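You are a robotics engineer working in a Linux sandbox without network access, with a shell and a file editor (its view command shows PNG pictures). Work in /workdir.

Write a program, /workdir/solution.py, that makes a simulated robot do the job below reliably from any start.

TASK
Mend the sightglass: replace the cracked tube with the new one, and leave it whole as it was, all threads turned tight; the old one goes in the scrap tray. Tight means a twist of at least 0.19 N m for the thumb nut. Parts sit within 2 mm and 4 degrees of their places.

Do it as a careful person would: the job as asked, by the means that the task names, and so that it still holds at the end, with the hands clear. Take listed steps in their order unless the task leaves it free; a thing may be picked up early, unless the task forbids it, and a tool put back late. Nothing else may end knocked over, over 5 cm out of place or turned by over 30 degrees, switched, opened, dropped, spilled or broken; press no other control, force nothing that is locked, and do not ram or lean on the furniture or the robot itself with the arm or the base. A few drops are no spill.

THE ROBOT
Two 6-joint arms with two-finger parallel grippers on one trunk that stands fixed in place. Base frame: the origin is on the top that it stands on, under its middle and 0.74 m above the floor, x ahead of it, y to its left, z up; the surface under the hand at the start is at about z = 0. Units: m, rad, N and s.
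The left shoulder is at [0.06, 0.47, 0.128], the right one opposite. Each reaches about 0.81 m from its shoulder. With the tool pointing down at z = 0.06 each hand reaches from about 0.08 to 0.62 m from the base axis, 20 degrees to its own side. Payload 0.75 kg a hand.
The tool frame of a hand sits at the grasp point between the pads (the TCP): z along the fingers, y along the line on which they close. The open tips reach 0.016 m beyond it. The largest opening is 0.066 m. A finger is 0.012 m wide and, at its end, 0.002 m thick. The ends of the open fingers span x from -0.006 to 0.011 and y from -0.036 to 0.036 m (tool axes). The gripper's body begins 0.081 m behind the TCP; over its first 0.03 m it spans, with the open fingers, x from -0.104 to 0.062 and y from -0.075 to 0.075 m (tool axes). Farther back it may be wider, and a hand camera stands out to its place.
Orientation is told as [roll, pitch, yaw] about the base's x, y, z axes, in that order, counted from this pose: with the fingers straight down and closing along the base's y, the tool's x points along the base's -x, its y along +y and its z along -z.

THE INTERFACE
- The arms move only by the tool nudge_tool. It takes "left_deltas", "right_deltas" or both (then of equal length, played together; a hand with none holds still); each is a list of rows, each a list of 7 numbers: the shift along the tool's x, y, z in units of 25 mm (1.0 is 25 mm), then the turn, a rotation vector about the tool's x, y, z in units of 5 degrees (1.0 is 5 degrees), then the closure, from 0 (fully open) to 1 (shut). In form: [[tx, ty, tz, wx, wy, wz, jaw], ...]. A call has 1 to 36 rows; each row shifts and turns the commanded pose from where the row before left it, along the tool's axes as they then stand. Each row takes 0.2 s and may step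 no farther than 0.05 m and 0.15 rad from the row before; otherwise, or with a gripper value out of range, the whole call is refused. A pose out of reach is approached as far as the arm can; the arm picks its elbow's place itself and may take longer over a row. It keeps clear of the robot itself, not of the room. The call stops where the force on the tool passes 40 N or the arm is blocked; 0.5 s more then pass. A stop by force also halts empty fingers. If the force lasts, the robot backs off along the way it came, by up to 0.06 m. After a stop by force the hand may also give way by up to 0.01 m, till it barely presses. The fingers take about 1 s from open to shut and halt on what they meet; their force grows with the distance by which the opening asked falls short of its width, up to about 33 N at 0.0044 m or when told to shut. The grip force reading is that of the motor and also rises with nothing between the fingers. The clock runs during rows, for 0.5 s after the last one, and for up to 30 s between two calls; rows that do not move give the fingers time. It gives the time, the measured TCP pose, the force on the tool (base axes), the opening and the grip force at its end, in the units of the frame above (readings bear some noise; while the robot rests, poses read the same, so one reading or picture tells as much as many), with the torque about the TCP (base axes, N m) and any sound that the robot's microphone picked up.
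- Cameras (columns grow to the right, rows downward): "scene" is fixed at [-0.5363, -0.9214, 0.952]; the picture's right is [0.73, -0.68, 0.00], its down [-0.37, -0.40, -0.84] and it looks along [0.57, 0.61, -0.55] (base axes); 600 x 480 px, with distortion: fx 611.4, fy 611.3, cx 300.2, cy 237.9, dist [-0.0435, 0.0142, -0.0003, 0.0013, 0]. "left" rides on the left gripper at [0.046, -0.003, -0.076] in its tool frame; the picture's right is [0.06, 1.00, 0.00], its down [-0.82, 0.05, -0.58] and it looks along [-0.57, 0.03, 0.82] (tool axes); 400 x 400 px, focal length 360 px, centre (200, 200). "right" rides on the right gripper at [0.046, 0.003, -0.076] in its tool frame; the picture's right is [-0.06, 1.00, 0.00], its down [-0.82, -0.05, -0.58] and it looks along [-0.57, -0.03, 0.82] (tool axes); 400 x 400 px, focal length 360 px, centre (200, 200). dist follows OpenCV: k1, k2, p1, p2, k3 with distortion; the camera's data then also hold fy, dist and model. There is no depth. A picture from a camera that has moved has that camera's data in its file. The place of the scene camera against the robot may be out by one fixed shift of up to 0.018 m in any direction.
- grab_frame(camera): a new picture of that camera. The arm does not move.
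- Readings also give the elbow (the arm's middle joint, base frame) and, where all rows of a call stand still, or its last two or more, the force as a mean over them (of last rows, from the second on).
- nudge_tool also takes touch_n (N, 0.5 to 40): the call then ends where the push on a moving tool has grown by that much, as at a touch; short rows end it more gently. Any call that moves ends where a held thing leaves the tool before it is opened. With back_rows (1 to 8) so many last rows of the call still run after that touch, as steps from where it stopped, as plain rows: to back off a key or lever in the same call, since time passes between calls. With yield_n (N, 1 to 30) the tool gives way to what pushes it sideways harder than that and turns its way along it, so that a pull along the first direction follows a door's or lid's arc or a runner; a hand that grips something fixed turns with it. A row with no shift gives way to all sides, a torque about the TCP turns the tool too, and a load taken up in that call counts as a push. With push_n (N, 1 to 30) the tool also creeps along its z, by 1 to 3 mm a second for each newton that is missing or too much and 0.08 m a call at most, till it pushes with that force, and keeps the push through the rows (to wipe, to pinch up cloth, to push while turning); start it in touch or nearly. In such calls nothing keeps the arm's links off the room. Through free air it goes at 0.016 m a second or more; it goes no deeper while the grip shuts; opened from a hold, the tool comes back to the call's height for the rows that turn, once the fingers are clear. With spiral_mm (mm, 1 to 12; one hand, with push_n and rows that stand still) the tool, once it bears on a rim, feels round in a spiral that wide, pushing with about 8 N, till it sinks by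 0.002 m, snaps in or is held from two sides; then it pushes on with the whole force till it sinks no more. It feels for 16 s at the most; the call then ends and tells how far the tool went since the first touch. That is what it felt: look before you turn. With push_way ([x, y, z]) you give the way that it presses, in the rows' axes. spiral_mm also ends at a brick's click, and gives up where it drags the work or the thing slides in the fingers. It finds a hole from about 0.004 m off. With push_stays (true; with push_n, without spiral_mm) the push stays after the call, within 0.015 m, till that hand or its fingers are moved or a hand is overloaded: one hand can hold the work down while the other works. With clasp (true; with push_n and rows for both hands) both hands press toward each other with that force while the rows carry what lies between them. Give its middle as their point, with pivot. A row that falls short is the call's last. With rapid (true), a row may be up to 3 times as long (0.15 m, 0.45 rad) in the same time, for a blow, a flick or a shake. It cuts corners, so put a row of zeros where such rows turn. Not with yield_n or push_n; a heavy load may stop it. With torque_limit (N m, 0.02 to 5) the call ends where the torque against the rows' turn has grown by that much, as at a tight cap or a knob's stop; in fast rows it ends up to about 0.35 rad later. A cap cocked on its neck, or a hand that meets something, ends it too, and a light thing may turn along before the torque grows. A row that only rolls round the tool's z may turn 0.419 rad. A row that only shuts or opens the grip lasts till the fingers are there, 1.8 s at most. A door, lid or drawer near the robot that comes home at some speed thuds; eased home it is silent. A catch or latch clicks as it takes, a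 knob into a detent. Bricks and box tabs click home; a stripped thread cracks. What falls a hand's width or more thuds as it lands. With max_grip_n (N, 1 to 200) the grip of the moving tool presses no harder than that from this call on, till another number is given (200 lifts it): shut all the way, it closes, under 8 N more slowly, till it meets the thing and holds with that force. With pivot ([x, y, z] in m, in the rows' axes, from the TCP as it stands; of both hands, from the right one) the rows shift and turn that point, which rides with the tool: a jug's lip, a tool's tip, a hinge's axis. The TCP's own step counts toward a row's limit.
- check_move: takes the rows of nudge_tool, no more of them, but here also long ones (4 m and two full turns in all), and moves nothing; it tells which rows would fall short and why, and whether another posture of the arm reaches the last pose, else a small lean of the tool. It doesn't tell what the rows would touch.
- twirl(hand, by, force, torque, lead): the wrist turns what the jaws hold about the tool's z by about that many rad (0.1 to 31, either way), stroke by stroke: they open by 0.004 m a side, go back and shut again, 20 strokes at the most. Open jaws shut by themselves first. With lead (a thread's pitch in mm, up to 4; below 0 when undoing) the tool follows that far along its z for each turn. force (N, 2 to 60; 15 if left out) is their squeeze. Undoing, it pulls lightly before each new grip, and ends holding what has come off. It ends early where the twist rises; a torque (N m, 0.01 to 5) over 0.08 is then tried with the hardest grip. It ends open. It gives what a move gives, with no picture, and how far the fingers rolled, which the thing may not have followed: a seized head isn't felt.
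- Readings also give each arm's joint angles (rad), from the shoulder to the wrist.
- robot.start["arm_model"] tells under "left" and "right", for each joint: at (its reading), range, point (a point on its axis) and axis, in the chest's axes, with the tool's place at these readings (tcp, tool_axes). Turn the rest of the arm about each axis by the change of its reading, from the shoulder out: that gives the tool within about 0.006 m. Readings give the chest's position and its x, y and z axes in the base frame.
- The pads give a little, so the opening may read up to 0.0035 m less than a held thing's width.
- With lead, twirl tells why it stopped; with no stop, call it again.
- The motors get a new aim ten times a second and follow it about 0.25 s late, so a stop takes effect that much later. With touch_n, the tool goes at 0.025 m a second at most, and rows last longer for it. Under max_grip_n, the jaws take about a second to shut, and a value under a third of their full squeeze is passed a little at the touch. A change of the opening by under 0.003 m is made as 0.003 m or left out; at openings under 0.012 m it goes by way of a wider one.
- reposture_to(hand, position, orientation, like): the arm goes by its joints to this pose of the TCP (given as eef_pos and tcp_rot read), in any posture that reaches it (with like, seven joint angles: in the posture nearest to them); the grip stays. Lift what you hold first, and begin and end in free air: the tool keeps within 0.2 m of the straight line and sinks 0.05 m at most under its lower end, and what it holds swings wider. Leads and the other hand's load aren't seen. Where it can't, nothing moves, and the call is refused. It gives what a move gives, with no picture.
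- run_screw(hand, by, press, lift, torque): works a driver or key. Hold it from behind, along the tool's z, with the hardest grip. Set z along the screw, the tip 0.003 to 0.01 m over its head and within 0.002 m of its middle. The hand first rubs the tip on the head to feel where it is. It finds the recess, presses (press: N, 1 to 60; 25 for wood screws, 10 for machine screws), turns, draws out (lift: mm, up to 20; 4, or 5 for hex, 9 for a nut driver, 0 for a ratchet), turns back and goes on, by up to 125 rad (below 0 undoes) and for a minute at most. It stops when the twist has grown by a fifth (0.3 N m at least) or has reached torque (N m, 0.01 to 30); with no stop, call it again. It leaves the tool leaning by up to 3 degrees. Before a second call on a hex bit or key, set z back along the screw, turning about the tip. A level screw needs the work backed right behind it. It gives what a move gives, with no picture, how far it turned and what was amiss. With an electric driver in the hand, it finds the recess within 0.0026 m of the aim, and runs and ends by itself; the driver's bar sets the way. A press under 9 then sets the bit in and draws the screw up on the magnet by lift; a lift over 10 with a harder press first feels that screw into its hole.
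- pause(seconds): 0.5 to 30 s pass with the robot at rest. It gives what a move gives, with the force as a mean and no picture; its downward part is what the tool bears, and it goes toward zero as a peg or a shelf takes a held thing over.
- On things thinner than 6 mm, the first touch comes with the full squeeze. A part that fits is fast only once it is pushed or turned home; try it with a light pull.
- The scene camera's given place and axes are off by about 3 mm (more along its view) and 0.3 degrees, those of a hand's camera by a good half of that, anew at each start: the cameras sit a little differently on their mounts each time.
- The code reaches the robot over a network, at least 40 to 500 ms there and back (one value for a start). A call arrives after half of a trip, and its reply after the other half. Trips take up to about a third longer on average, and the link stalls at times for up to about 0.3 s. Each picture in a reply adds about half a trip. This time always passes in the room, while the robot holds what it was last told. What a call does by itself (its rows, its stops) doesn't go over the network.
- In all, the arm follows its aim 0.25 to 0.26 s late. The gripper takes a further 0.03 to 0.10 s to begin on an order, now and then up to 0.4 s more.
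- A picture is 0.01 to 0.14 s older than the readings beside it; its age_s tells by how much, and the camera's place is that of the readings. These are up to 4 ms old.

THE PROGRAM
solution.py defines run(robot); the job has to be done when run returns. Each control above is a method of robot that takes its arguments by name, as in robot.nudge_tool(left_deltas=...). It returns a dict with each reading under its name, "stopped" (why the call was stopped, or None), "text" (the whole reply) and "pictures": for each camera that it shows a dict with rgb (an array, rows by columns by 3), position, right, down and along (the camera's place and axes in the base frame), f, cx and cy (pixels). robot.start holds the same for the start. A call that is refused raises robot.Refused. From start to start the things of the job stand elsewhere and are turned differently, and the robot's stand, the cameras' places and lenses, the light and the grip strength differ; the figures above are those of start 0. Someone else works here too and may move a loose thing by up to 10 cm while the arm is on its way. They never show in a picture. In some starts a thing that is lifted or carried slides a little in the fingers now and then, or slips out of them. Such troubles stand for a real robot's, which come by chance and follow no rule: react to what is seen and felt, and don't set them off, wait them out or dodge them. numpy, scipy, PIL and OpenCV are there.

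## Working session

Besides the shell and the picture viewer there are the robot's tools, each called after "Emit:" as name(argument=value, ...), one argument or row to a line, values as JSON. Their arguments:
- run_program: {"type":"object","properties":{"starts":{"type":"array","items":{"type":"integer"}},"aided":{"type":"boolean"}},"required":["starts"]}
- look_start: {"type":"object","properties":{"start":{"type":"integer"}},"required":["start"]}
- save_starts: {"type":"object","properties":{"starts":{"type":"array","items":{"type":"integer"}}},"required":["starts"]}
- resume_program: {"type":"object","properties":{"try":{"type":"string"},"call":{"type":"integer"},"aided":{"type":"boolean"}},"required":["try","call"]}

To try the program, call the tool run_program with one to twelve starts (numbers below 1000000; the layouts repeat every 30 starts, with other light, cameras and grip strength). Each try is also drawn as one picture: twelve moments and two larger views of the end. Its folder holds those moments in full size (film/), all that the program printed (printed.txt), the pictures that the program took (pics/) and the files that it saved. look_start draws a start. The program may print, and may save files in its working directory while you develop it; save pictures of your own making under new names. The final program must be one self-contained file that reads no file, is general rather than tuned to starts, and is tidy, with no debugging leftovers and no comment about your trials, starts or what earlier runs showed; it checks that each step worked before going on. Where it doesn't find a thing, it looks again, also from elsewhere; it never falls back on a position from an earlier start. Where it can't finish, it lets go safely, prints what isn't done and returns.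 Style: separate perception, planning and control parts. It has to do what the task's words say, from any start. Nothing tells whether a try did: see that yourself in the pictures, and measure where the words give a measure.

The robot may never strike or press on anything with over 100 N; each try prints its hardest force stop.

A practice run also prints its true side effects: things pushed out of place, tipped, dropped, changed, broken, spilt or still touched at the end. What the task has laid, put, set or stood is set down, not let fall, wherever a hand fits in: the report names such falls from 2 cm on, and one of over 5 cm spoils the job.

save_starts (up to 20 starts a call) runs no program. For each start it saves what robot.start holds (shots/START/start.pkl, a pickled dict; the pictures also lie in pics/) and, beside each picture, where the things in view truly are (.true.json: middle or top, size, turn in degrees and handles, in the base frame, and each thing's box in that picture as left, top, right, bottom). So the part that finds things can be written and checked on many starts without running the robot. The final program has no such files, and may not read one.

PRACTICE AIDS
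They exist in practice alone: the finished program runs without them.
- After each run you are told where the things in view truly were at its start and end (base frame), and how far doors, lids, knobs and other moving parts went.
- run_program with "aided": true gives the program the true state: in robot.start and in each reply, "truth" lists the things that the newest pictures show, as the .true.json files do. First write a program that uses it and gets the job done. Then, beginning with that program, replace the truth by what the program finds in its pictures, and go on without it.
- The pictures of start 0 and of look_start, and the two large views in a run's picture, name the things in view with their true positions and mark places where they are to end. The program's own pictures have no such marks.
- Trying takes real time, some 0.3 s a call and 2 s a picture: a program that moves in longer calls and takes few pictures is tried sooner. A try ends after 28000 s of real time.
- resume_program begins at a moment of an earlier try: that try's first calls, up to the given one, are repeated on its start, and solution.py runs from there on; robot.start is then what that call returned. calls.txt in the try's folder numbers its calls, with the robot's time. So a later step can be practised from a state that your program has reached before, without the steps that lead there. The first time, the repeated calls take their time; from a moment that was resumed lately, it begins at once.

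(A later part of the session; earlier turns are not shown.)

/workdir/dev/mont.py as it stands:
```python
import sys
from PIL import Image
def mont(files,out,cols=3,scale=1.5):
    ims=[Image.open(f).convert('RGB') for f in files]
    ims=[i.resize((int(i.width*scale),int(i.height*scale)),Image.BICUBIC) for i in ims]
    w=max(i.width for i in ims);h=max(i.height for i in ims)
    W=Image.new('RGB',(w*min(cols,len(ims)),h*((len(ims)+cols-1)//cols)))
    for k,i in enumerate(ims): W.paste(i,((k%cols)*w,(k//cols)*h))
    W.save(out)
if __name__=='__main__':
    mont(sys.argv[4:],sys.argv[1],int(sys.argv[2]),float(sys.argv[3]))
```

View /workdir/pics/a.png

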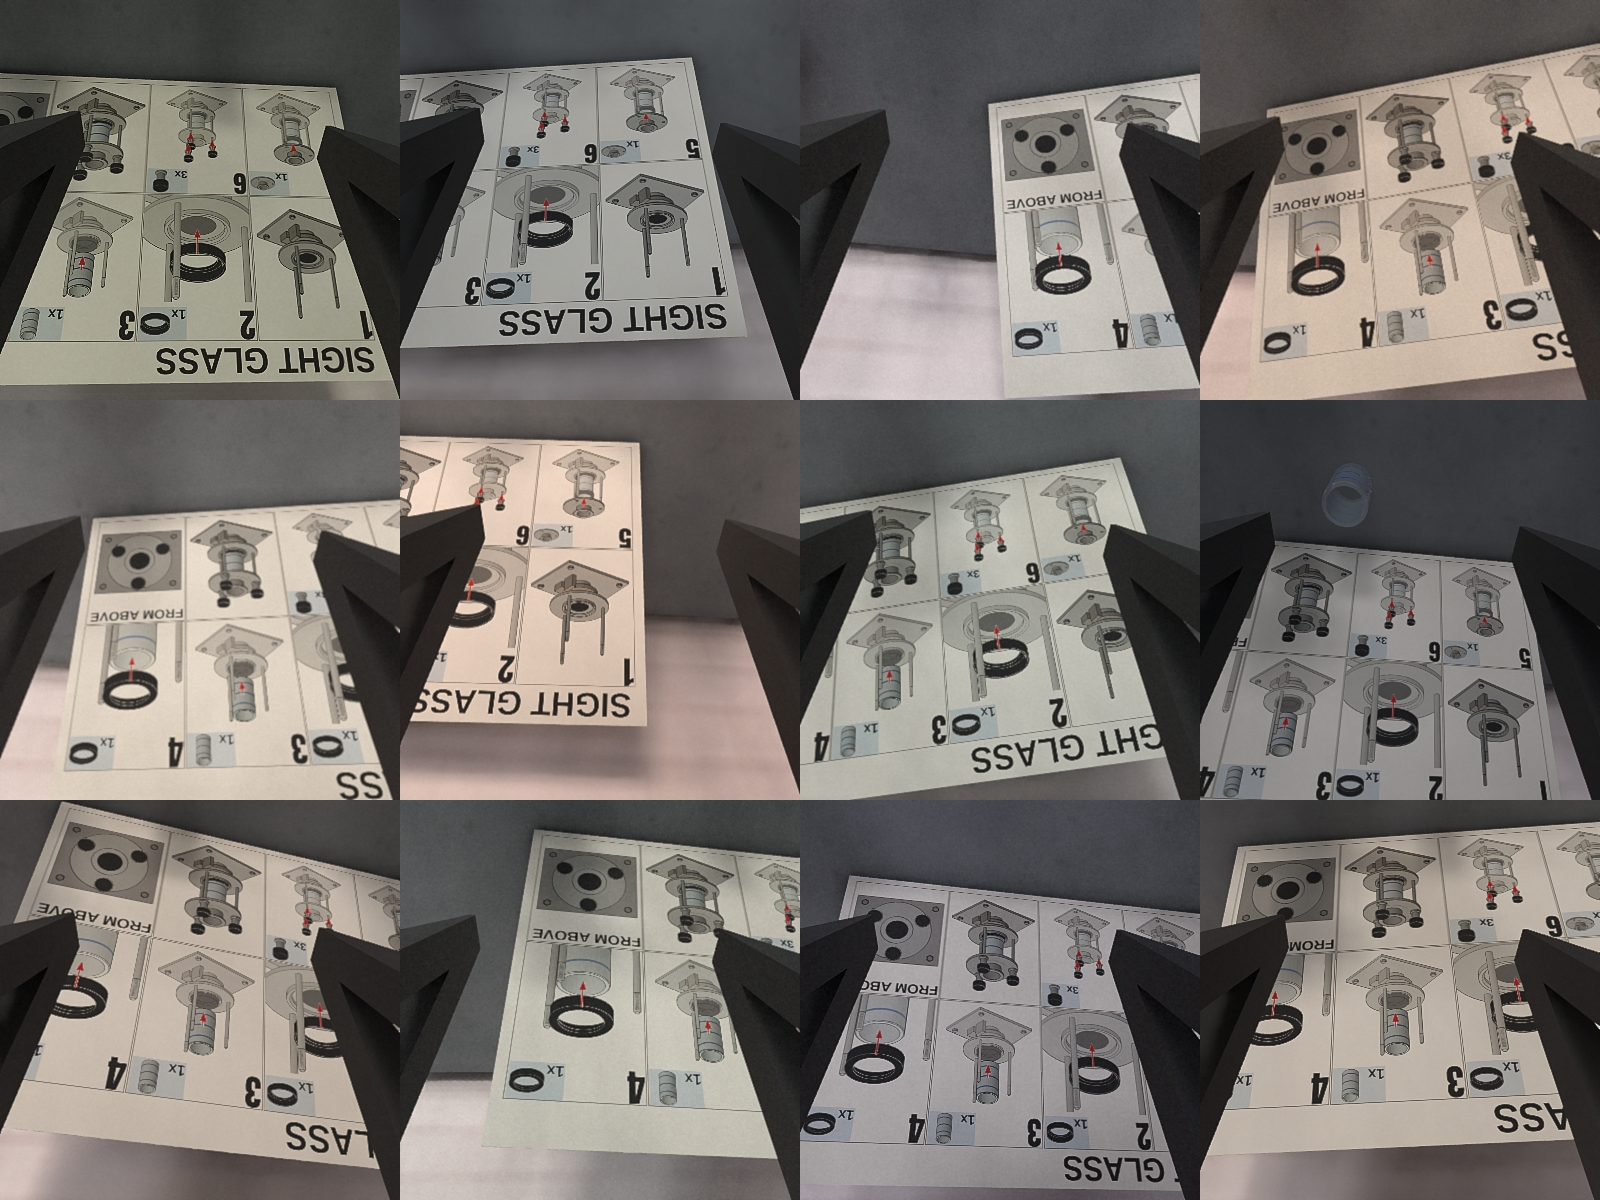

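```bash
cd /workdir; cat > dev/base.py <<'E'
import numpy as np, cv2, pickle, json
from scipy.spatial.transform import Rotation as Rot
np.set_printoptions(precision=4,suppress=True,linewidth=200)
R0=np.diag([-1.,1.,-1.])
def rpy2R(r): return Rot.from_euler('xyz',r).as_matrix()@R0
def R2rpy(R): return Rot.from_matrix(R@R0).as_euler('xyz')
def down(yaw=0,pitch=0,roll=0): return Rot.from_euler('z',yaw).as_matrix()@Rot.from_euler('y',pitch).as_matrix()@Rot.from_euler('x',roll).as_matrix()@R0
class Log:
    def __init__(s,robot):
        s._r=robot; s.start=robot.start; s.Refused=robot.Refused; s.n=0
        s._f=open('log.pkl','wb'); s.note('start',{},robot.start)
    def note(s,name,k,r):
        pickle.dump((name,k,r),s._f); s._f.flush()
    def __getattr__(s,name):
        def f(**k):
            r=getattr(s._r,name)(**k); s.n+=1; s.note(name,k,r); return r
        return f
def readlog(d):
    f=open(d+'/log.pkl','rb'); o=[]
    while True:
        try: o.append(pickle.load(f))
        except EOFError: return o
def fk(model,q,chest):
    R=np.eye(3); t=np.zeros(3); J=[]
    for i in range(7):
        a=np.array(model['axis'][i]); c=np.array(model['point'][i])
        if i==2: continue
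        a=a/np.linalg.norm(a)
        J.append((R@a,R@c+t+chest))
        Ri=Rot.from_rotvec(a*(q[i]-model['at'][i])).as_matrix()
        t=R@(c-Ri@c)+t; R=R@Ri
    p=R@np.array(model['tcp'])+t+chest
    T=np.array(model['tool_axes']).T; u,_,v=np.linalg.svd(T); 
    return p,R@u@v,np.array([np.r_[np.cross(a,p-c),a] for a,c in J]).T
class Arm:
    def __init__(s,robot,hand):
        s.r=robot; s.h=hand; s.last=robot.start; s.jaw=0.; s.cp=s.p; s.cR=s.R
    @property
    def p(s): return np.array(s.last[s.h+'_eef_pos'])
    @property
    def R(s): return rpy2R(s.last[s.h+'_tcp_rot'])
    @property
    def q(s): return np.array(s.last[s.h+'_joint angles'])
    def rows(s,p0,R0_,p,R,step=0.03,astep=0.12,jaw=None):
        jaw=s.jaw if jaw is None else jaw
        w=Rot.from_matrix(R0_.T@R).as_rotvec(); d=p-p0
        n=int(max(1,np.ceil(np.linalg.norm(d)/step),np.ceil(np.linalg.norm(w)/astep)))
        out=[];Rc=R0_
        for i in range(n):
            out.append(list(Rc.T@d/n/0.025)+list(w/n/np.radians(5))+[jaw])
            Rc=Rc@Rot.from_rotvec(w/n).as_matrix()
        return [[float(v) for v in r] for r in out]
    def nudge(s,rows,**k):
        s.last=s.r.nudge_tool(**{s.h+'_deltas':rows},**k); return s.last
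    def goto(s,p,R,step=0.03,**k):
        p=np.array(p,float)
        rows=s.rows(s.cp,s.cR,p,R,step)
        for i in range(0,len(rows),36): s.nudge(rows[i:i+36],**k)
        s.cp,s.cR=p,R
        s.r.note('cmd',dict(p=p,R=R),s.last)
        return s.last
    def shot(s,cam=None):
        s.last=s.r.grab_frame(camera=cam or s.h); return s.last
    def show(s,tag=''):
        l=s.last;h=s.h
        print(tag,'t',l['t'],'p',l[h+'_eef_pos'],'r',l[h+'_tcp_rot'],'F',l[h+'_contact_force'],'T',l[h+'_ft_torque'],'w',l[h+'_width'],'g',l[h+'_grasp_force'],'stop',l['stopped'])
E
cat dev/base.py > solution.py; cat >> solution.py <<'E'
def run(robot):
    robot=Log(robot)
    a=Arm(robot,'left')
    c=[t for t in robot.start['truth'] if t['name']=='top flange'][0]['centre']; c=np.array([c[0],c[1],0])
    for j in (0.3,0.6,0.8,1.0,0.0):
        a.jaw=j; a.nudge([[0,0,0,0,0,0,j]]*3); r=a.shot(); a.show('jaw')
    print(r['text'],r.keys())
    rng=np.random.default_rng(int(abs(a.p[0])*1e4))
    for yaw in (0,-0.5,-1.0,-1.5,-2.0,-2.5,-3.0,-2.2,-1.2,-0.3,0.5,1.0):
        for k in range(2):
            h=rng.uniform(0.215,0.32); pit=rng.uniform(-0.15,0.25) if k else 0; rol=rng.uniform(-.15,.15) if k else 0
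            R=down(yaw,pit,rol)
            p=c+[0,0,h]+down(yaw)@np.array([(h-0.2)*0.5+rng.uniform(-0.02,0.02),rng.uniform(-0.02,0.02),0])
            a.goto(p,R); a.show('goto %s %s'%(p,R2rpy(R))); a.shot()
    a.goto(c+[0,0,0.25],down(-1.0))
    m=robot.start['arm_model']['left']; ch=np.array(robot.start['chest position'])
    # joint steps
    q=a.q
    for it in range(20):
        p,R,J=fk(m,q,ch); e=np.r_[a.cp-p,Rot.from_matrix(a.cR@R.T).as_rotvec()]
        q[[0,1,3,4,5,6]]+=np.linalg.solve(J,e)
    for amp in [0.006]*6+[-0.006]*12+[0.006]*12:
        q[[0,1,3,4,5,6]]+=amp*np.array([.5,.5,.5,1,1,1])
        p,R,J=fk(m,q,ch); a.goto(p,R); print(q,a.q-q,a.last['left_contact_force'],a.last['left_ft_torque'])
E
```

```text
(no output)
```

Emit:
run_program(
  starts=[0,2,16],
  aided=true,
)

```text
start 0: the program crashed; ended at 2 s after 2 calls; force stops 0; side effects: none; picture: runs/005_start0/film.png
truly, at the start (base frame, m): rubber seal middle [0.22, 0.11, 0.063], turned -90.0 degrees; new tube middle [0.271, 0.253, 0.038], turned 127.0 degrees; top flange middle [0.22, 0.11, 0.152], turned -90.0 degrees; thumb nut middle [0.264, 0.11, 0.164], turned -90.0 degrees; thumb nut middle [0.198, 0.148, 0.164], turned -90.0 degrees; thumb nut middle [0.198, 0.072, 0.164], turned -90.0 degrees; cracked tube middle [0.22, 0.11, 0.099], turned -90.0 degrees; scrap tray top [0.143, -0.185, 0.004], turned -78.0 degrees; leaflet middle [0.513, 0.299, 0.133], turned -92.0 degrees
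truly, at the end (base frame, m): rubber seal middle [0.22, 0.11, 0.063], turned -90.0 degrees; new tube middle [0.271, 0.253, 0.038], turned 127.0 degrees; top flange middle [0.22, 0.11, 0.152], turned -90.0 degrees; thumb nut middle [0.264, 0.11, 0.164], turned -90.0 degrees; thumb nut middle [0.198, 0.148, 0.164], turned -90.0 degrees; thumb nut middle [0.198, 0.072, 0.164], turned -90.0 degrees; cracked tube middle [0.22, 0.11, 0.099], turned -90.0 degrees; scrap tray top [0.143, -0.185, 0.004], turned -78.0 degrees; leaflet middle [0.513, 0.299, 0.133], turned -92.0 degrees
Traceback (most recent call last):
  File "solution.py", line 72, in run
    a.jaw=j; a.nudge([[0,0,0,0,0,0,j]]*3); r=a.shot(); a.show('jaw')
                                                       ~~~~~~^^^^^^^
  File "solution.py", line 66, in show
    print(tag,'t',l['t'],'p',l[h+'_eef_pos'],'r',l[h+'_tcp_rot'],'F',l[h+'_contact_force'],'T',l[h+'_ft_torque'],'w',l[h+'_width'],'g',l[h+'_grasp_force'],'stop',l['stopped'])
                  ~^^^^^
KeyError: 't'

start 2: the program crashed; ended at 2 s after 2 calls; force stops 0; side effects: none; picture: runs/005_start2/film.png
truly, at the start (base frame, m): new tube middle [0.177, 0.252, 0.038], turned 138.0 degrees; top flange middle [0.17, 0.11, 0.152], turned -90.0 degrees; thumb nut middle [0.214, 0.11, 0.164], turned -90.0 degrees; thumb nut middle [0.148, 0.148, 0.164], turned -90.0 degrees; thumb nut middle [0.148, 0.072, 0.164], turned -90.0 degrees; cracked tube middle [0.17, 0.11, 0.099], turned -90.0 degrees; scrap tray top [0.119, -0.193, 0.004], turned -103.0 degrees; leaflet middle [0.454, 0.189, 0.133], turned -87.0 degrees
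truly, at the end (base frame, m): new tube middle [0.177, 0.252, 0.038], turned 138.0 degrees; top flange middle [0.17, 0.11, 0.152], turned -90.0 degrees; thumb nut middle [0.214, 0.11, 0.164], turned -90.0 degrees; thumb nut middle [0.148, 0.148, 0.164], turned -90.0 degrees; thumb nut middle [0.148, 0.072, 0.164], turned -90.0 degrees; cracked tube middle [0.17, 0.11, 0.099], turned -90.0 degrees; scrap tray top [0.119, -0.193, 0.004], turned -103.0 degrees; leaflet middle [0.454, 0.189, 0.133], turned -87.0 degrees
Traceback (most recent call last):
  File "solution.py", line 72, in run
    a.jaw=j; a.nudge([[0,0,0,0,0,0,j]]*3); r=a.shot(); a.show('jaw')
                                                       ~~~~~~^^^^^^^
  File "solution.py", line 66, in show
    print(tag,'t',l['t'],'p',l[h+'_eef_pos'],'r',l[h+'_tcp_rot'],'F',l[h+'_contact_force'],'T',l[h+'_ft_torque'],'w',l[h+'_width'],'g',l[h+'_grasp_force'],'stop',l['stopped'])
                  ~^^^^^
KeyError: 't'

start 16: the program crashed; ended at 2 s after 2 calls; force stops 0; side effects: none; picture: runs/005_start16/film.png
truly, at the start (base frame, m): new tube middle [0.324, 0.223, 0.038], turned -162.0 degrees; top flange middle [0.17, 0.01, 0.152], turned -90.0 degrees; thumb nut middle [0.214, 0.01, 0.164], turned -90.0 degrees; thumb nut middle [0.148, 0.048, 0.164], turned -90.0 degrees; thumb nut middle [0.148, -0.028, 0.164], turned -90.0 degrees; cracked tube middle [0.17, 0.01, 0.099], turned -90.0 degrees; scrap tray top [0.135, -0.196, 0.004], turned -61.0 degrees; scrap tray middle [0.135, -0.196, 0.02], turned -61.0 degrees; leaflet middle [0.478, 0.268, 0.133], turned -88.0 degrees
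truly, at the end (base frame, m): new tube middle [0.324, 0.223, 0.038], turned -162.0 degrees; top flange middle [0.17, 0.01, 0.152], turned -90.0 degrees; thumb nut middle [0.214, 0.01, 0.164], turned -90.0 degrees; thumb nut middle [0.148, 0.048, 0.164], turned -90.0 degrees; thumb nut middle [0.148, -0.028, 0.164], turned -90.0 degrees; cracked tube middle [0.17, 0.01, 0.099], turned -90.0 degrees; scrap tray top [0.135, -0.196, 0.004], turned -61.0 degrees; scrap tray middle [0.135, -0.196, 0.02], turned -61.0 degrees; leaflet middle [0.478, 0.268, 0.133], turned -88.0 degrees
Traceback (most recent call last):
  File "solution.py", line 72, in run
    a.jaw=j; a.nudge([[0,0,0,0,0,0,j]]*3); r=a.shot(); a.show('jaw')
                                                       ~~~~~~^^^^^^^
  File "solution.py", line 66, in show
    print(tag,'t',l['t'],'p',l[h+'_eef_pos'],'r',l[h+'_tcp_rot'],'F',l[h+'_contact_force'],'T',l[h+'_ft_torque'],'w',l[h+'_width'],'g',l[h+'_grasp_force'],'stop',l['stopped'])
                  ~^^^^^
KeyError: 't'
```

```bash
cd /workdir; sed -i "s/s.last=s.r.grab_frame(camera=cam or s.h); return s.last/return s.r.grab_frame(camera=cam or s.h)/" dev/base.py solution.py; cd dev; python3 -c "
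from base import *
L=readlog('../runs/005_start0'); r=L[-1][2]; print(r.keys(), r['text'], {k:v for k,v in r['pictures']['left'].items() if k!='rgb'})"
```

```text
dict_keys(['stopped', 'text', 'taken', 'truth', 'pictures']) taken {'position': array([0.2311, 0.2174, 0.4098]), 'right': array([-0.0579,  0.9983,  0.0047]), 'down': array([0.8207, 0.0449, 0.5697]), 'along': array([ 0.5684,  0.0369, -0.8219]), 'f': 360.3, 'cx': 200.0, 'cy': 200.0, 'age_s': 0.077}
```

Emit:
run_program(
  starts=[0,2,16],
  aided=true,
)

```text
start 0: the program ran to its end; ended at 75 s after 89 calls; force stops 0; side effects: none; picture: runs/006_start0/film.png
truly, at the start (base frame, m): rubber seal middle [0.22, 0.11, 0.063], turned -90.0 degrees; new tube middle [0.271, 0.253, 0.038], turned 127.0 degrees; top flange middle [0.22, 0.11, 0.152], turned -90.0 degrees; thumb nut middle [0.264, 0.11, 0.164], turned -90.0 degrees; thumb nut middle [0.198, 0.148, 0.164], turned -90.0 degrees; thumb nut middle [0.198, 0.072, 0.164], turned -90.0 degrees; cracked tube middle [0.22, 0.11, 0.099], turned -90.0 degrees; scrap tray top [0.143, -0.185, 0.004], turned -78.0 degrees; leaflet middle [0.513, 0.299, 0.133], turned -92.0 degrees
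truly, at the end (base frame, m): rubber seal middle [0.22, 0.11, 0.063], turned -90.0 degrees; new tube middle [0.271, 0.253, 0.038], turned 127.0 degrees; rubber seal middle [0.22, 0.11, 0.134], turned -90.0 degrees; top flange middle [0.22, 0.11, 0.152], turned -90.0 degrees; thumb nut middle [0.264, 0.11, 0.164], turned -90.0 degrees; thumb nut middle [0.198, 0.148, 0.164], turned -90.0 degrees; thumb nut middle [0.198, 0.072, 0.164], turned -90.0 degrees; cracked tube middle [0.22, 0.11, 0.099], turned -90.0 degrees; scrap tray top [0.143, -0.185, 0.004], turned -78.0 degrees; can bell middle [-0.05, 0.09, 0.015], turned -77.0 degrees; leaflet middle [0.513, 0.299, 0.133], turned -92.0 degrees; scrap tray middle [0.143, -0.185, 0.02], turned -78.0 degrees
 0.0272  0.      0.0095 -0.0001  0.007   0.0036] [1.2, -1.7, -4.0] [0.23, 0.2, 0.03]
[ 1.1431  0.1128  0.      1.3365 -0.0179  1.657   0.1334] [ 0.0039  0.0282  0.      0.0035  0.0009  0.012  -0.0004] [-0.5, -1.2, -4.0] [0.21, 0.19, 0.02]
[ 1.1401  0.1098  0.      1.3335 -0.0239  1.651   0.1274] [ 0.0049  0.0302  0.      0.0015 -0.0021  0.011   0.0016] [1.1, -1.6, -3.1] [0.22, 0.19, 0.02]
[ 1.1371  0.1068  0.      1.3305 -0.0299  1.645   0.1214] [ 0.0059  0.0272  0.      0.0045 -0.0011  0.008   0.0056] [1.3, -3.5, -2.1] [0.23, 0.18, 0.05]
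[ 1.1341  0.1038  0.      1.3275 -0.0359  1.639   0.1154] [ 0.0039  0.0272  0.      0.0055 -0.0011  0.009  -0.0004] [0.3, -1.7, -2.7] [0.2, 0.2, 0.01]
[ 1.1371  0.1068  0.      1.3305 -0.0299  1.645   0.1214] [ 0.0009  0.0242  0.      0.0015 -0.0051  0.003  -0.0064] [2.2, -2.0, -2.3] [-0.17, -0.14, 0.01]
[ 1.1401  0.1098  0.      1.3335 -0.0239  1.651   0.1274] [-0.0001  0.0212  0.     -0.0015 -0.0071  0.     -0.0034] [1.7, -4.5, -0.9] [-0.23, -0.14, -0.04]
[ 1.1431  0.1128  0.      1.3365 -0.0179  1.657   0.1334] [-0.0021  0.0162  0.     -0.0045 -0.0051  0.001  -0.0074] [1.3, -2.5, -1.2] [-0.18, -0.2, -0.04]
[ 1.1461  0.1158  0.      1.3395 -0.0119  1.663   0.1394] [-0.0031  0.0132  0.     -0.0075 -0.0021 -0.001  -0.0034] [3.8, -7.5, 5.0] [-0.22, -0.17, -0.04]
[ 1.1491  0.1188  0.      1.3425 -0.0059  1.669   0.1454] [-0.0011  0.0102  0.     -0.0055 -0.0041 -0.006  -0.0044] [3.9, -6.9, 3.6] [-0.22, -0.16, -0.03]
[1.1521 0.1218 0.     1.3455 0.0001 1.675  0.1514] [-0.0001  0.0072  0.     -0.0085 -0.0031  0.001  -0.0044] [3.1, -5.4, 3.2] [-0.19, -0.15, -0.01]
[1.1551 0.1248 0.     1.3485 0.0061 1.681  0.1574] [-0.0011  0.0042  0.     -0.0065 -0.0041 -0.002  -0.0004] [3.2, -5.0, 3.9] [-0.15, -0.14, -0.02]
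[1.1581 0.1278 0.     1.3515 0.0121 1.687  0.1634] [-0.0011  0.0012  0.     -0.0045 -0.0051 -0.005  -0.0044] [2.2, -4.5, 4.6] [-0.14, -0.17, 0.0]
[1.1611 0.1308 0.     1.3545 0.0181 1.693  0.1694] [-0.0021 -0.0018  0.     -0.0055 -0.0041 -0.004  -0.0084] [1.3, -3.0, 4.0] [-0.13, -0.17, 0.0]
[1.1641 0.1338 0.     1.3575 0.0241 1.699  0.1754] [-0.0001 -0.0048  0.     -0.0065 -0.0081 -0.003  -0.0004] [1.9, -1.5, 3.0] [-0.25, -0.16, -0.03]
[1.1671 0.1368 0.     1.3605 0.0301 1.705  0.1814] [-0.0011 -0.0058  0.      0.0005 -0.0061 -0.005  -0.0054] [0.3, 1.3, 0.0] [-0.27, -0.14, 0.0]
[1.1701 0.1398 0.     1.3635 0.0361 1.711  0.1874] [-0.0011 -0.0088  0.     -0.0025 -0.0031 -0.006  -0.0074] [-0.5, 1.3, 1.6] [-0.2, -0.18, -0.04]

start 2: the program ran to its end; ended at 75 s after 89 calls; force stops 0; side effects: none; picture: runs/006_start2/film.png
truly, at the start (base frame, m): new tube middle [0.177, 0.252, 0.038], turned 138.0 degrees; top flange middle [0.17, 0.11, 0.152], turned -90.0 degrees; thumb nut middle [0.214, 0.11, 0.164], turned -90.0 degrees; thumb nut middle [0.148, 0.148, 0.164], turned -90.0 degrees; thumb nut middle [0.148, 0.072, 0.164], turned -90.0 degrees; cracked tube middle [0.17, 0.11, 0.099], turned -90.0 degrees; scrap tray top [0.119, -0.193, 0.004], turned -103.0 degrees; leaflet middle [0.454, 0.189, 0.133], turned -87.0 degrees
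truly, at the end (base frame, m): rubber seal middle [0.17, 0.11, 0.063], turned -90.0 degrees; new tube middle [0.177, 0.252, 0.038], turned 138.0 degrees; rubber seal middle [0.17, 0.11, 0.134], turned -90.0 degrees; top flange middle [0.17, 0.11, 0.152], turned -90.0 degrees; thumb nut middle [0.214, 0.11, 0.164], turned -90.0 degrees; thumb nut middle [0.148, 0.148, 0.164], turned -90.0 degrees; thumb nut middle [0.148, 0.072, 0.164], turned -90.0 degrees; cracked tube middle [0.17, 0.11, 0.099], turned -90.0 degrees; scrap tray top [0.119, -0.193, 0.004], turned -103.0 degrees; leaflet middle [0.454, 0.189, 0.133], turned -87.0 degrees; can bell middle [-0.1, 0.09, 0.015], turned -77.0 degrees; scrap tray middle [0.119, -0.193, 0.02], turned -103.0 degrees
 0.0206  0.      0.0028 -0.0042  0.0052  0.0051] [-0.7, 1.1, -3.0] [0.18, 0.14, 0.03]
[ 1.2657  0.0514  0.      1.4152 -0.0178  1.6398  0.2559] [ 0.0083  0.0236  0.      0.0038 -0.0062  0.0062  0.0091] [-0.7, 0.9, -4.5] [0.2, 0.13, 0.03]
[ 1.2627  0.0484  0.      1.4122 -0.0238  1.6338  0.2499] [ 0.0083  0.0266  0.      0.0048 -0.0092  0.0072  0.0141] [-1.1, 0.9, -4.5] [0.21, 0.14, 0.07]
[ 1.2597  0.0454  0.      1.4092 -0.0298  1.6278  0.2439] [ 0.0073  0.0276  0.      0.0078 -0.0052  0.0042  0.0071] [0.6, -3.0, -2.4] [0.16, 0.15, 0.04]
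[ 1.2567  0.0424  0.      1.4062 -0.0358  1.6218  0.2379] [ 0.0053  0.0276  0.      0.0088 -0.0022  0.0032  0.0061] [0.7, -4.9, -2.5] [0.22, 0.14, 0.05]
[ 1.2597  0.0454  0.      1.4092 -0.0298  1.6278  0.2439] [ 0.0023  0.0226  0.      0.0058 -0.0082 -0.0048  0.0001] [1.8, -6.0, 0.6] [-0.02, -0.05, 0.0]
[ 1.2627  0.0484  0.      1.4122 -0.0238  1.6338  0.2499] [ 0.0023  0.0196  0.      0.0028 -0.0142 -0.0108  0.0071] [3.0, -6.8, 1.5] [-0.16, -0.14, -0.03]
[ 1.2657  0.0514  0.      1.4152 -0.0178  1.6398  0.2559] [-0.0007  0.0166  0.     -0.0002 -0.0122 -0.0028  0.0011] [1.4, -3.2, -0.8] [-0.16, -0.12, 0.0]
[ 1.2687  0.0544  0.      1.4182 -0.0118  1.6458  0.2619] [ 0.0023  0.0136  0.     -0.0012 -0.0112 -0.0068  0.0021] [1.8, -5.9, 2.6] [-0.21, -0.18, -0.05]
[ 1.2717  0.0574  0.      1.4212 -0.0058  1.6518  0.2679] [ 0.0003  0.0106  0.     -0.0022 -0.0112 -0.0058 -0.0029] [1.7, -3.1, 2.3] [-0.23, -0.12, -0.03]
[1.2747 0.0604 0.     1.4242 0.0002 1.6578 0.2739] [ 0.0033  0.0076  0.     -0.0022 -0.0142 -0.0068  0.0041] [1.5, -2.2, 1.9] [-0.19, -0.13, 0.0]
[1.2777 0.0634 0.     1.4272 0.0062 1.6638 0.2799] [ 0.0003  0.0046  0.     -0.0052 -0.0112 -0.0078 -0.0009] [1.9, -2.5, 2.6] [-0.18, -0.17, 0.01]
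[1.2807 0.0664 0.     1.4302 0.0122 1.6698 0.2859] [ 0.0023  0.0016  0.     -0.0062 -0.0142 -0.0068  0.0001] [1.6, -3.3, 3.4] [-0.18, -0.19, -0.01]
[1.2837 0.0694 0.     1.4332 0.0182 1.6758 0.2919] [ 0.0023 -0.0014  0.     -0.0052 -0.0162 -0.0068 -0.0009] [0.8, -1.1, 1.9] [-0.19, -0.13, -0.04]
[1.2867 0.0724 0.     1.4362 0.0242 1.6818 0.2979] [ 0.0033 -0.0024  0.     -0.0082 -0.0152 -0.0058  0.0041] [1.4, 0.3, 3.5] [-0.23, -0.14, -0.03]
[1.2897 0.0754 0.     1.4392 0.0302 1.6878 0.3039] [ 0.0003 -0.0034  0.     -0.0082 -0.0072 -0.0068 -0.0019] [0.2, -0.8, 3.8] [-0.23, -0.1, -0.02]
[1.2927 0.0784 0.     1.4422 0.0362 1.6938 0.3099] [ 0.0023 -0.0064  0.     -0.0092 -0.0132 -0.0058 -0.0029] [1.1, -0.6, 3.6] [-0.16, -0.12, -0.02]

start 16: the program ran to its end; ended at 100 s after 89 calls; force stops 0; side effects: none; picture: runs/006_start16/film.png
truly, at the start (base frame, m): new tube middle [0.324, 0.223, 0.038], turned -162.0 degrees; top flange middle [0.17, 0.01, 0.152], turned -90.0 degrees; thumb nut middle [0.214, 0.01, 0.164], turned -90.0 degrees; thumb nut middle [0.148, 0.048, 0.164], turned -90.0 degrees; thumb nut middle [0.148, -0.028, 0.164], turned -90.0 degrees; cracked tube middle [0.17, 0.01, 0.099], turned -90.0 degrees; scrap tray top [0.135, -0.196, 0.004], turned -61.0 degrees; scrap tray middle [0.135, -0.196, 0.02], turned -61.0 degrees; leaflet middle [0.478, 0.268, 0.133], turned -88.0 degrees
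truly, at the end (base frame, m): new tube middle [0.324, 0.223, 0.038], turned -162.0 degrees; rubber seal middle [0.17, 0.01, 0.134], turned -90.0 degrees; top flange middle [0.17, 0.01, 0.152], turned -90.0 degrees; thumb nut middle [0.214, 0.01, 0.164], turned -90.0 degrees; thumb nut middle [0.148, 0.048, 0.164], turned -90.0 degrees; thumb nut middle [0.148, -0.028, 0.164], turned -90.0 degrees; cracked tube middle [0.17, 0.01, 0.099], turned -90.0 degrees; scrap tray top [0.135, -0.196, 0.004], turned -61.0 degrees; scrap tray middle [0.135, -0.196, 0.02], turned -61.0 degrees; can bell middle [-0.1, -0.01, 0.015], turned -77.0 degrees; leaflet middle [0.478, 0.268, 0.133], turned -88.0 degrees
 0.1477  0.0137 -0.1496  0.0068] [1.6, -7.8, 0.8] [0.01, 0.06, 0.01]
[ 1.3269  0.4372  0.      0.8563 -0.0177  1.8126  0.3172] [ 0.0011 -0.0412  0.      0.1507  0.0127 -0.1506  0.0108] [2.3, -11.0, 2.9] [0.21, 0.11, -0.02]
[ 1.3239  0.4342  0.      0.8533 -0.0237  1.8066  0.3112] [ 0.0021 -0.0432  0.      0.1557  0.0117 -0.1586  0.0148] [3.6, -15.6, 5.5] [0.21, 0.09, 0.0]
[ 1.3209  0.4312  0.      0.8503 -0.0297  1.8006  0.3052] [ 0.0021 -0.0422  0.      0.1607  0.0137 -0.1586  0.0158] [0.4, -3.5, -2.6] [-0.21, -0.02, 0.04]
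[ 1.3179  0.4282  0.      0.8473 -0.0357  1.7946  0.2992] [ 0.0031 -0.0482  0.      0.1637  0.0117 -0.1606  0.0188] [3.1, -15.0, 5.8] [0.18, 0.09, 0.03]
[ 1.3209  0.4312  0.      0.8503 -0.0297  1.8006  0.3052] [ 0.0001 -0.0522  0.      0.1617  0.0107 -0.1636  0.0128] [0.5, 0.8, -3.1] [-0.22, -0.13, 0.04]
[ 1.3239  0.4342  0.      0.8533 -0.0237  1.8066  0.3112] [-0.0029 -0.0552  0.      0.1587  0.0047 -0.1656  0.0078] [2.7, -6.6, 1.6] [-0.22, -0.13, -0.01]
[ 1.3269  0.4372  0.      0.8563 -0.0177  1.8126  0.3172] [-0.0039 -0.0602  0.      0.1557  0.0077 -0.1686  0.0058] [2.9, -9.3, 3.7] [-0.09, -0.06, -0.01]
[ 1.3299  0.4402  0.      0.8593 -0.0117  1.8186  0.3232] [-0.0039 -0.0632  0.      0.1547  0.0067 -0.1636  0.0028] [1.3, -3.1, -0.1] [-0.21, -0.08, -0.02]
[ 1.3329  0.4432  0.      0.8623 -0.0057  1.8246  0.3292] [-0.0029 -0.0662  0.      0.1517  0.0057 -0.1596  0.0028] [-0.7, 3.4, -2.2] [-0.22, -0.1, -0.04]
[1.3359 0.4462 0.     0.8653 0.0003 1.8306 0.3352] [-0.0029 -0.0692  0.      0.1537  0.0047 -0.1636 -0.0002] [1.3, -5.0, 1.7] [-0.07, -0.05, 0.03]
[1.3389 0.4492 0.     0.8683 0.0063 1.8366 0.3412] [-0.0019 -0.0722  0.      0.1507  0.0037 -0.1596  0.0078] [-1.5, 5.9, -3.7] [-0.13, -0.08, -0.05]
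[1.3419 0.4522 0.     0.8713 0.0123 1.8426 0.3472] [-0.0049 -0.0732  0.      0.1477  0.0087 -0.1586  0.0038] [-2.7, 11.4, -5.1] [-0.21, -0.13, -0.01]
[1.3449 0.4552 0.     0.8743 0.0183 1.8486 0.3532] [ 0.0011 -0.0732  0.      0.1437  0.0027 -0.1536  0.0048] [-2.7, 11.2, -5.9] [-0.25, 0.01, -0.04]
[1.3479 0.4582 0.     0.8773 0.0243 1.8546 0.3592] [-0.0019 -0.0712  0.      0.1407  0.0067 -0.1546  0.0008] [-2.3, 10.9, -4.7] [-0.2, -0.12, -0.04]
[1.3509 0.4612 0.     0.8803 0.0303 1.8606 0.3652] [-0.0019 -0.0632  0.      0.1307  0.0047 -0.1446 -0.0022] [-2.9, 13.2, -6.2] [-0.21, -0.08, -0.03]
[1.3539 0.4642 0.     0.8833 0.0363 1.8666 0.3712] [-0.0029 -0.0662  0.      0.1257  0.0087 -0.1476 -0.0042] [-0.1, 5.8, -2.0] [-0.24, -0.12, 0.01]
```

```bash
cd /workdir/dev; python3 - <<'E'
from base import *
for d in ('006_start0','006_start16'):
    L=readlog('../runs/'+d); st=L[0][2]; m=st['arm_model']['left']; ch=np.array(st['chest position'])
    print(d)
    for i,(n,k,r) in enumerate(L):
        if n=='cmd':
            q=np.array(r['left_joint angles']); p,R,J=fk(m,q,ch)
            pm=np.array(r['left_eef_pos']);Rm=rpy2R(r['left_tcp_rot'])
            e=np.r_[pm-k['p'],Rot.from_matrix(Rm@k['R'].T).as_rotvec()]
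            tau=J.T@np.r_[r['left_contact_force'],r['left_ft_torque']]
            if i<90: print(np.round(k['p'],3),np.round((p-pm)*1e3,1),np.round(e[:3]*1e3,1),np.round(np.linalg.solve(J,e)*1e3).astype(int),np.round(tau,2),r['stopped'], [l for l in r['text'].split('\n') if not l.startswith(('left','right','t:','chest'))])
E
python3 mont.py ../pics/a.png 5 1 $(ls ../runs/006_start2/pics/*left.png | head -21 | tail -20)
```

```text
006_start0
[0.166 0.125 0.28 ] [ 0.2 -0.2  0.3] [0.4 1.5 5.2] [ 1 -9 -6 -6  3  3] [ 0.22 -1.71 -1.44  0.17  0.17 -0.04] None []
[0.165 0.116 0.284] [-0.3  0.1  0. ] [ 0.5 -2.9 -4.5] [  7  19  -9 -12   6   6] [-0.17 -0.48 -2.86 -0.14 -1.67 -0.03] None []
[0.218 0.108 0.231] [-0.9  0.   0.1] [-2.4 -0.   4.6] [ 8 -8 -5 -4  5 10] [ 0.4  -0.83 -0.27  0.29  0.52  0.01] None []
[0.19  0.136 0.281] [-0.1 -0.2  0.2] [ 2.2 -5.3 -9.3] [ 0 32 -7 -2 -1 -2] [ 0.39  0.92 -0.72  0.25 -1.28 -0.01] None []
[0.219 0.147 0.29 ] [-0.2 -0.3  0.2] [-2.   1.6  0.9] [  7 -12  11  -8  -5   8] [0.12 0.9  3.36 0.   1.74 0.02] None []
[0.197 0.134 0.266] [-0.  -0.4  0.4] [ 1.8 -2.4 -5.4] [  2  23 -10  -8   9   0] [-0.17 -0.47 -3.55 -0.03 -2.13 -0.02] None []
[0.217 0.163 0.275] [-0.1 -0.1  0.3] [-2.7  0.9  0.2] [  5 -13  14   2 -10   8] [ 0.36  1.07  3.71  0.27  1.72 -0.  ] None []
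[0.223 0.135 0.279] [-0.2 -0.1 -0.1] [-1.5  4.6  0.3] [ -1 -11  11   0   7  -3] [-0.08  0.87  3.46  0.24  2.27 -0.02] None []
[0.239 0.125 0.269] [-0.1  0.2  0.4] [-1.5  1.2  0.8] [  6 -10  11  -7  -6   7] [ 0.08  1.13  3.79 -0.01  2.04  0.07] None []
[0.223 0.163 0.308] [-0.3 -0.1  0.2] [  1.5  -4.4 -11. ] [ 7 25  8 -8 -7  4] [ 0.12  1.83  1.32 -0.09 -0.35  0.03] None []
[0.264 0.136 0.276] [-0.2  0.1  0.3] [-3.4  1.3  3.6] [ 6 -9  0  0  7  7] [ 0.34 -0.25  1.36  0.23  1.42 -0.03] None []
[0.258 0.121 0.302] [-0.2  0.3  0.6] [-1.6  2.   1.1] [-1 -9  8  6  0 -6] [-0.3   1.3   3.59  0.27  2.04 -0.03] None []
[0.236 0.093 0.251] [-0.5 -0.2 -0.1] [-0.8  0.5  5.2] [  6  -6  -9 -10   7   7] [ 0.12 -1.56 -1.5   0.02 -0.08  0.06] None []
[0.276 0.099 0.313] [-0.2 -0.1  0.4] [-3.7  0.6  1. ] [  8 -14  18   0  -9   8] [ 0.22  1.58  3.84  0.37  2.66 -0.01] None []
[0.246 0.117 0.222] [ 0.3 -0.   0.3] [ 1.1 -2.8 -8.2] [ 5 26 -8 -8  4 -3] [-0.06 -0.13 -3.58 -0.13 -2.46  0.  ] None []
[0.222 0.142 0.264] [0.1 0.2 0.1] [  1.5  -2.7 -12.2] [ -2  23  12   2 -12  -6] [ 0.13  2.05  1.22  0.26 -0.58 -0.05] None []
[0.222 0.159 0.318] [ 0.1  0.1 -0.1] [  0.9  -4.  -11.2] [  7  24  10  -7  -4 -10] [ 0.14  2.    1.44  0.04 -0.39 -0.03] None []
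[0.215 0.116 0.238] [-0.2  0.   0.3] [1.  2.2 7.5] [ -5  -9 -14   0  15  -7] [-0.27 -1.43 -1.46 -0.13 -0.07  0.  ] None []
[0.181 0.108 0.258] [ 0.   0.1 -0.1] [-0.   1.9  0.4] [ 2 -7  8 -7 -2 -4] [-0.2   0.9   3.39 -0.2   1.73 -0.04] None []
[0.202 0.116 0.261] [-0.1  0.   0. ] [-1.8  1.4  1. ] [  8 -12  12 -11  -8   7] [ 0.16  0.56  3.21 -0.11  1.92  0.07] None []
[0.176 0.087 0.294] [-0.1 -0.   0. ] [  0.8  -2.5 -13.4] [ 1 31  3 -3  9 -8] [-0.14  2.46  1.42 -0.04 -0.12 -0.04] None []
[0.223 0.093 0.222] [-0.  -0.3 -0.2] [ 0.3 -2.2 -7.8] [  7  29 -15 -11  16  11] [-0.65 -0.06 -3.17 -0.01 -2.16  0.01] None []
[0.203 0.116 0.223] [-0.  -0.4  0.4] [ 1.2 -1.6 -8.7] [ 0 21  2 -3 -3 -7] [-0.08  1.09  0.01  0.01 -0.84 -0.02] None []
[0.184 0.055 0.317] [-0.6 -0.4  0.2] [-1.   2.4  0.5] [  2 -13  19  -1  -6  -1] [-0.38  1.79  3.55  0.26  2.34 -0.04] None []
[0.22 0.11 0.25] [-0.2  0.  -0. ] [ 1.2 -3.5 -6.8] [ 4 24 -9 -7  4  7] [ 0.52 -0.19 -3.24  0.16 -2.48  0.01] None []
[0.217 0.11  0.248] [-0.1 -0.2 -0.2] [ 1.9 -2.7 -7.2] [ 2 21 -4 -7 -1 -1] [ 0.05 -0.14 -3.22 -0.05 -2.51 -0.02] None []
[0.215 0.111 0.246] [ 0.1 -0.7 -0. ] [ 2.6 -2.1 -6.8] [-2 17  0 -4 -5 -7] [-0.1  -0.5  -2.45 -0.11 -1.82  0.01] None []
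006_start16
[0.146 0.025 0.225] [-0.6  0.1  0.3] [ 1.7 -1.1 -0.4] [ -2   8 -11  -4   6  -4] [-0.24 -1.05 -2.27 -0.06 -1.24 -0.  ] None []
[0.109 0.03  0.311] [ 0.   0.1 -0.1] [-0.3  3.9  2.6] [  2 -20  23  -4  -7  -2] [-0.33  1.68  3.64  0.04  2.67 -0.05] None []
[ 0.152 -0.002  0.247] [-0.1  0.2  0.6] [-2.9  1.6  7. ] [ 10 -14  -1 -11   2  11] [ 0.2  -1.6  -1.2   0.02 -0.13  0.04] None []
[0.137 0.008 0.222] [ 0.3  0.  -0.1] [  0.2  -0.9 -12. ] [ 1 24  2 -3  3 -3] [-0.2  -0.36 -3.61 -0.15 -2.86 -0.02] None []
[0.153 0.031 0.241] [-0.7  0.4 -0.2] [ -1.5  -2.  -14.1] [ 7 26  8 -6 -2  6] [ 0.43  2.36  1.12  0.13 -0.52 -0.01] None []
[0.153 0.039 0.293] [0.2 0.1 0.1] [ -0.5  -0.2 -10. ] [  -4 -143  276   22 -214   24] [-0.38  1.6   3.21 -0.01  2.53 -0.01] None []
[0.168 0.05  0.3  ] [ 0.   0.1 -0.3] [ -1.1  -5.6 -22.6] [   5  -46  148    2 -152   13] [ 0.35 -0.96 -3.79  0.09 -2.7   0.03] None []
[0.16  0.073 0.298] [-0.5  0.3 -0.2] [  0.3  -1.8 -22.7] [  -5  -47  143    9 -154   18] [ 0.14 -0.08 -2.31 -0.04 -1.66 -0.01] None []
[0.202 0.041 0.281] [ 0.1 -0.  -0.3] [ -1.4   0.6 -10.8] [  -5  -85  169   18 -165    5] [0.31 1.26 3.73 0.05 2.51 0.03] None []
[0.167 0.028 0.266] [-0.   0.2  0.2] [-0.3 -1.4 -9.6] [  -1  -85  165   17 -160   38] [-0.89  1.26  3.48  0.06  2.5  -0.06] None []
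[0.199 0.04  0.248] [-0.4  0.2 -0.6] [  0.2  -7.9 -23.9] [   0  -18  108   10 -139   11] [ 0.35 -0.36 -3.42  0.09 -2.59 -0.02] None []
[0.2   0.024 0.254] [-0.2  0.1 -0.5] [ 0.4 -1.  -9.3] [  -8  -73  148   19 -155    0] [ 0.1   1.58  3.75  0.01  2.37 -0.04] None []
[ 0.205 -0.     0.282] [-0.1  0.4  0.3] [ 1.  -1.  -7.6] [  -9 -123  243   17 -201    7] [-0.51  2.19  3.87 -0.27  3.01  0.07] None []
[ 0.18  -0.006  0.252] [-0.3  0.2 -0.4] [ 0.7 -4.6 -5.3] [  -4 -100  191   21 -182   33] [-0.17 -1.7  -1.39 -0.13 -0.5  -0.09] None []
[0.154 0.013 0.216] [-0.1  0.3 -0.2] [ -1.  -10.  -23.4] [   4   -1   80    6 -125   -2] [ 0.25 -0.72 -4.09  0.02 -2.99 -0.01] None []
[0.203 0.029 0.235] [ 0.   0.2 -0.2] [-2.4 -4.3 -9.5] [   3  -66  136    9 -152    0] [0.39 1.18 3.58 0.01 2.52 0.03] None []
[0.157 0.03  0.256] [-0.2  0.3  0. ] [  0.1  -6.8 -24.3] [  -1  -25  121    9 -145    1] [-0.34 -0.62 -3.64 -0.06 -2.65 -0.02] None []
[0.146 0.045 0.283] [-0.2  0.1 -0.5] [  0.3   0.5 -10.5] [  -4  -91  174   12 -165   18] [-0.3   1.19  3.23  0.05  2.19 -0.02] None []
[0.147 0.021 0.283] [-0.3  0.1 -0.7] [ -1.2  -5.9 -23. ] [   4  -46  151    3 -155   -3] [ 0.39 -0.83 -3.84  0.08 -3.02 -0.  ] None []
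[0.124 0.045 0.309] [-0.2 -0.2 -0.9] [  0.6   1.9 -10.6] [  -1 -121  225   -8 -193  -12] [ 0.25  1.33  3.16 -0.03  2.2   0.  ] None []
[0.147 0.016 0.248] [-0.2  0.5 -0.3] [ -0.2  -7.9 -19.3] [   1  -28  110    6 -141    2] [-0.59 -0.92 -3.24 -0.22 -2.24 -0.02] None []
[ 0.141 -0.014  0.275] [ 0.1  0.3 -0.4] [ 0.3 -0.6 -7.9] [  -1 -185  365   -2 -264    1] [-0.2   1.74  3.09 -0.2   2.83  0.01] None []
[ 0.147 -0.012  0.228] [0.3 0.5 0.4] [ -0.1 -10.  -21.3] [   0  -13   95   10 -130   -3] [-0.02 -0.78 -3.74  0.02 -3.05 -0.07] None []
[ 0.132 -0.023  0.283] [ 0.3 -0.1 -0.2] [  1.   -6.4 -26.6] [   2  -47  173   -6 -166  -26] [ 0.43  2.14  1.15 -0.07 -0.22  0.03] None []
[0.17 0.01 0.25] [ 0.1  0.2 -0.3] [  1.   -6.1 -23. ] [  -6  -33  132   16 -149   11] [-0.67 -0.8  -3.95 -0.2  -3.09  0.01] None []
[0.167 0.011 0.248] [ 0.5  0.3 -0.6] [  1.3  -6.6 -21.3] [  -3  -38  133    9 -156    4] [-0.3  -0.45 -3.6  -0.08 -2.99 -0.03] None []
[0.164 0.011 0.245] [-0.1  0.2  0.5] [  1.7  -6.4 -19.6] [  -2  -42  134    5 -158    5] [-0.41 -0.2  -2.1  -0.28 -1.96 -0.02] None []
```

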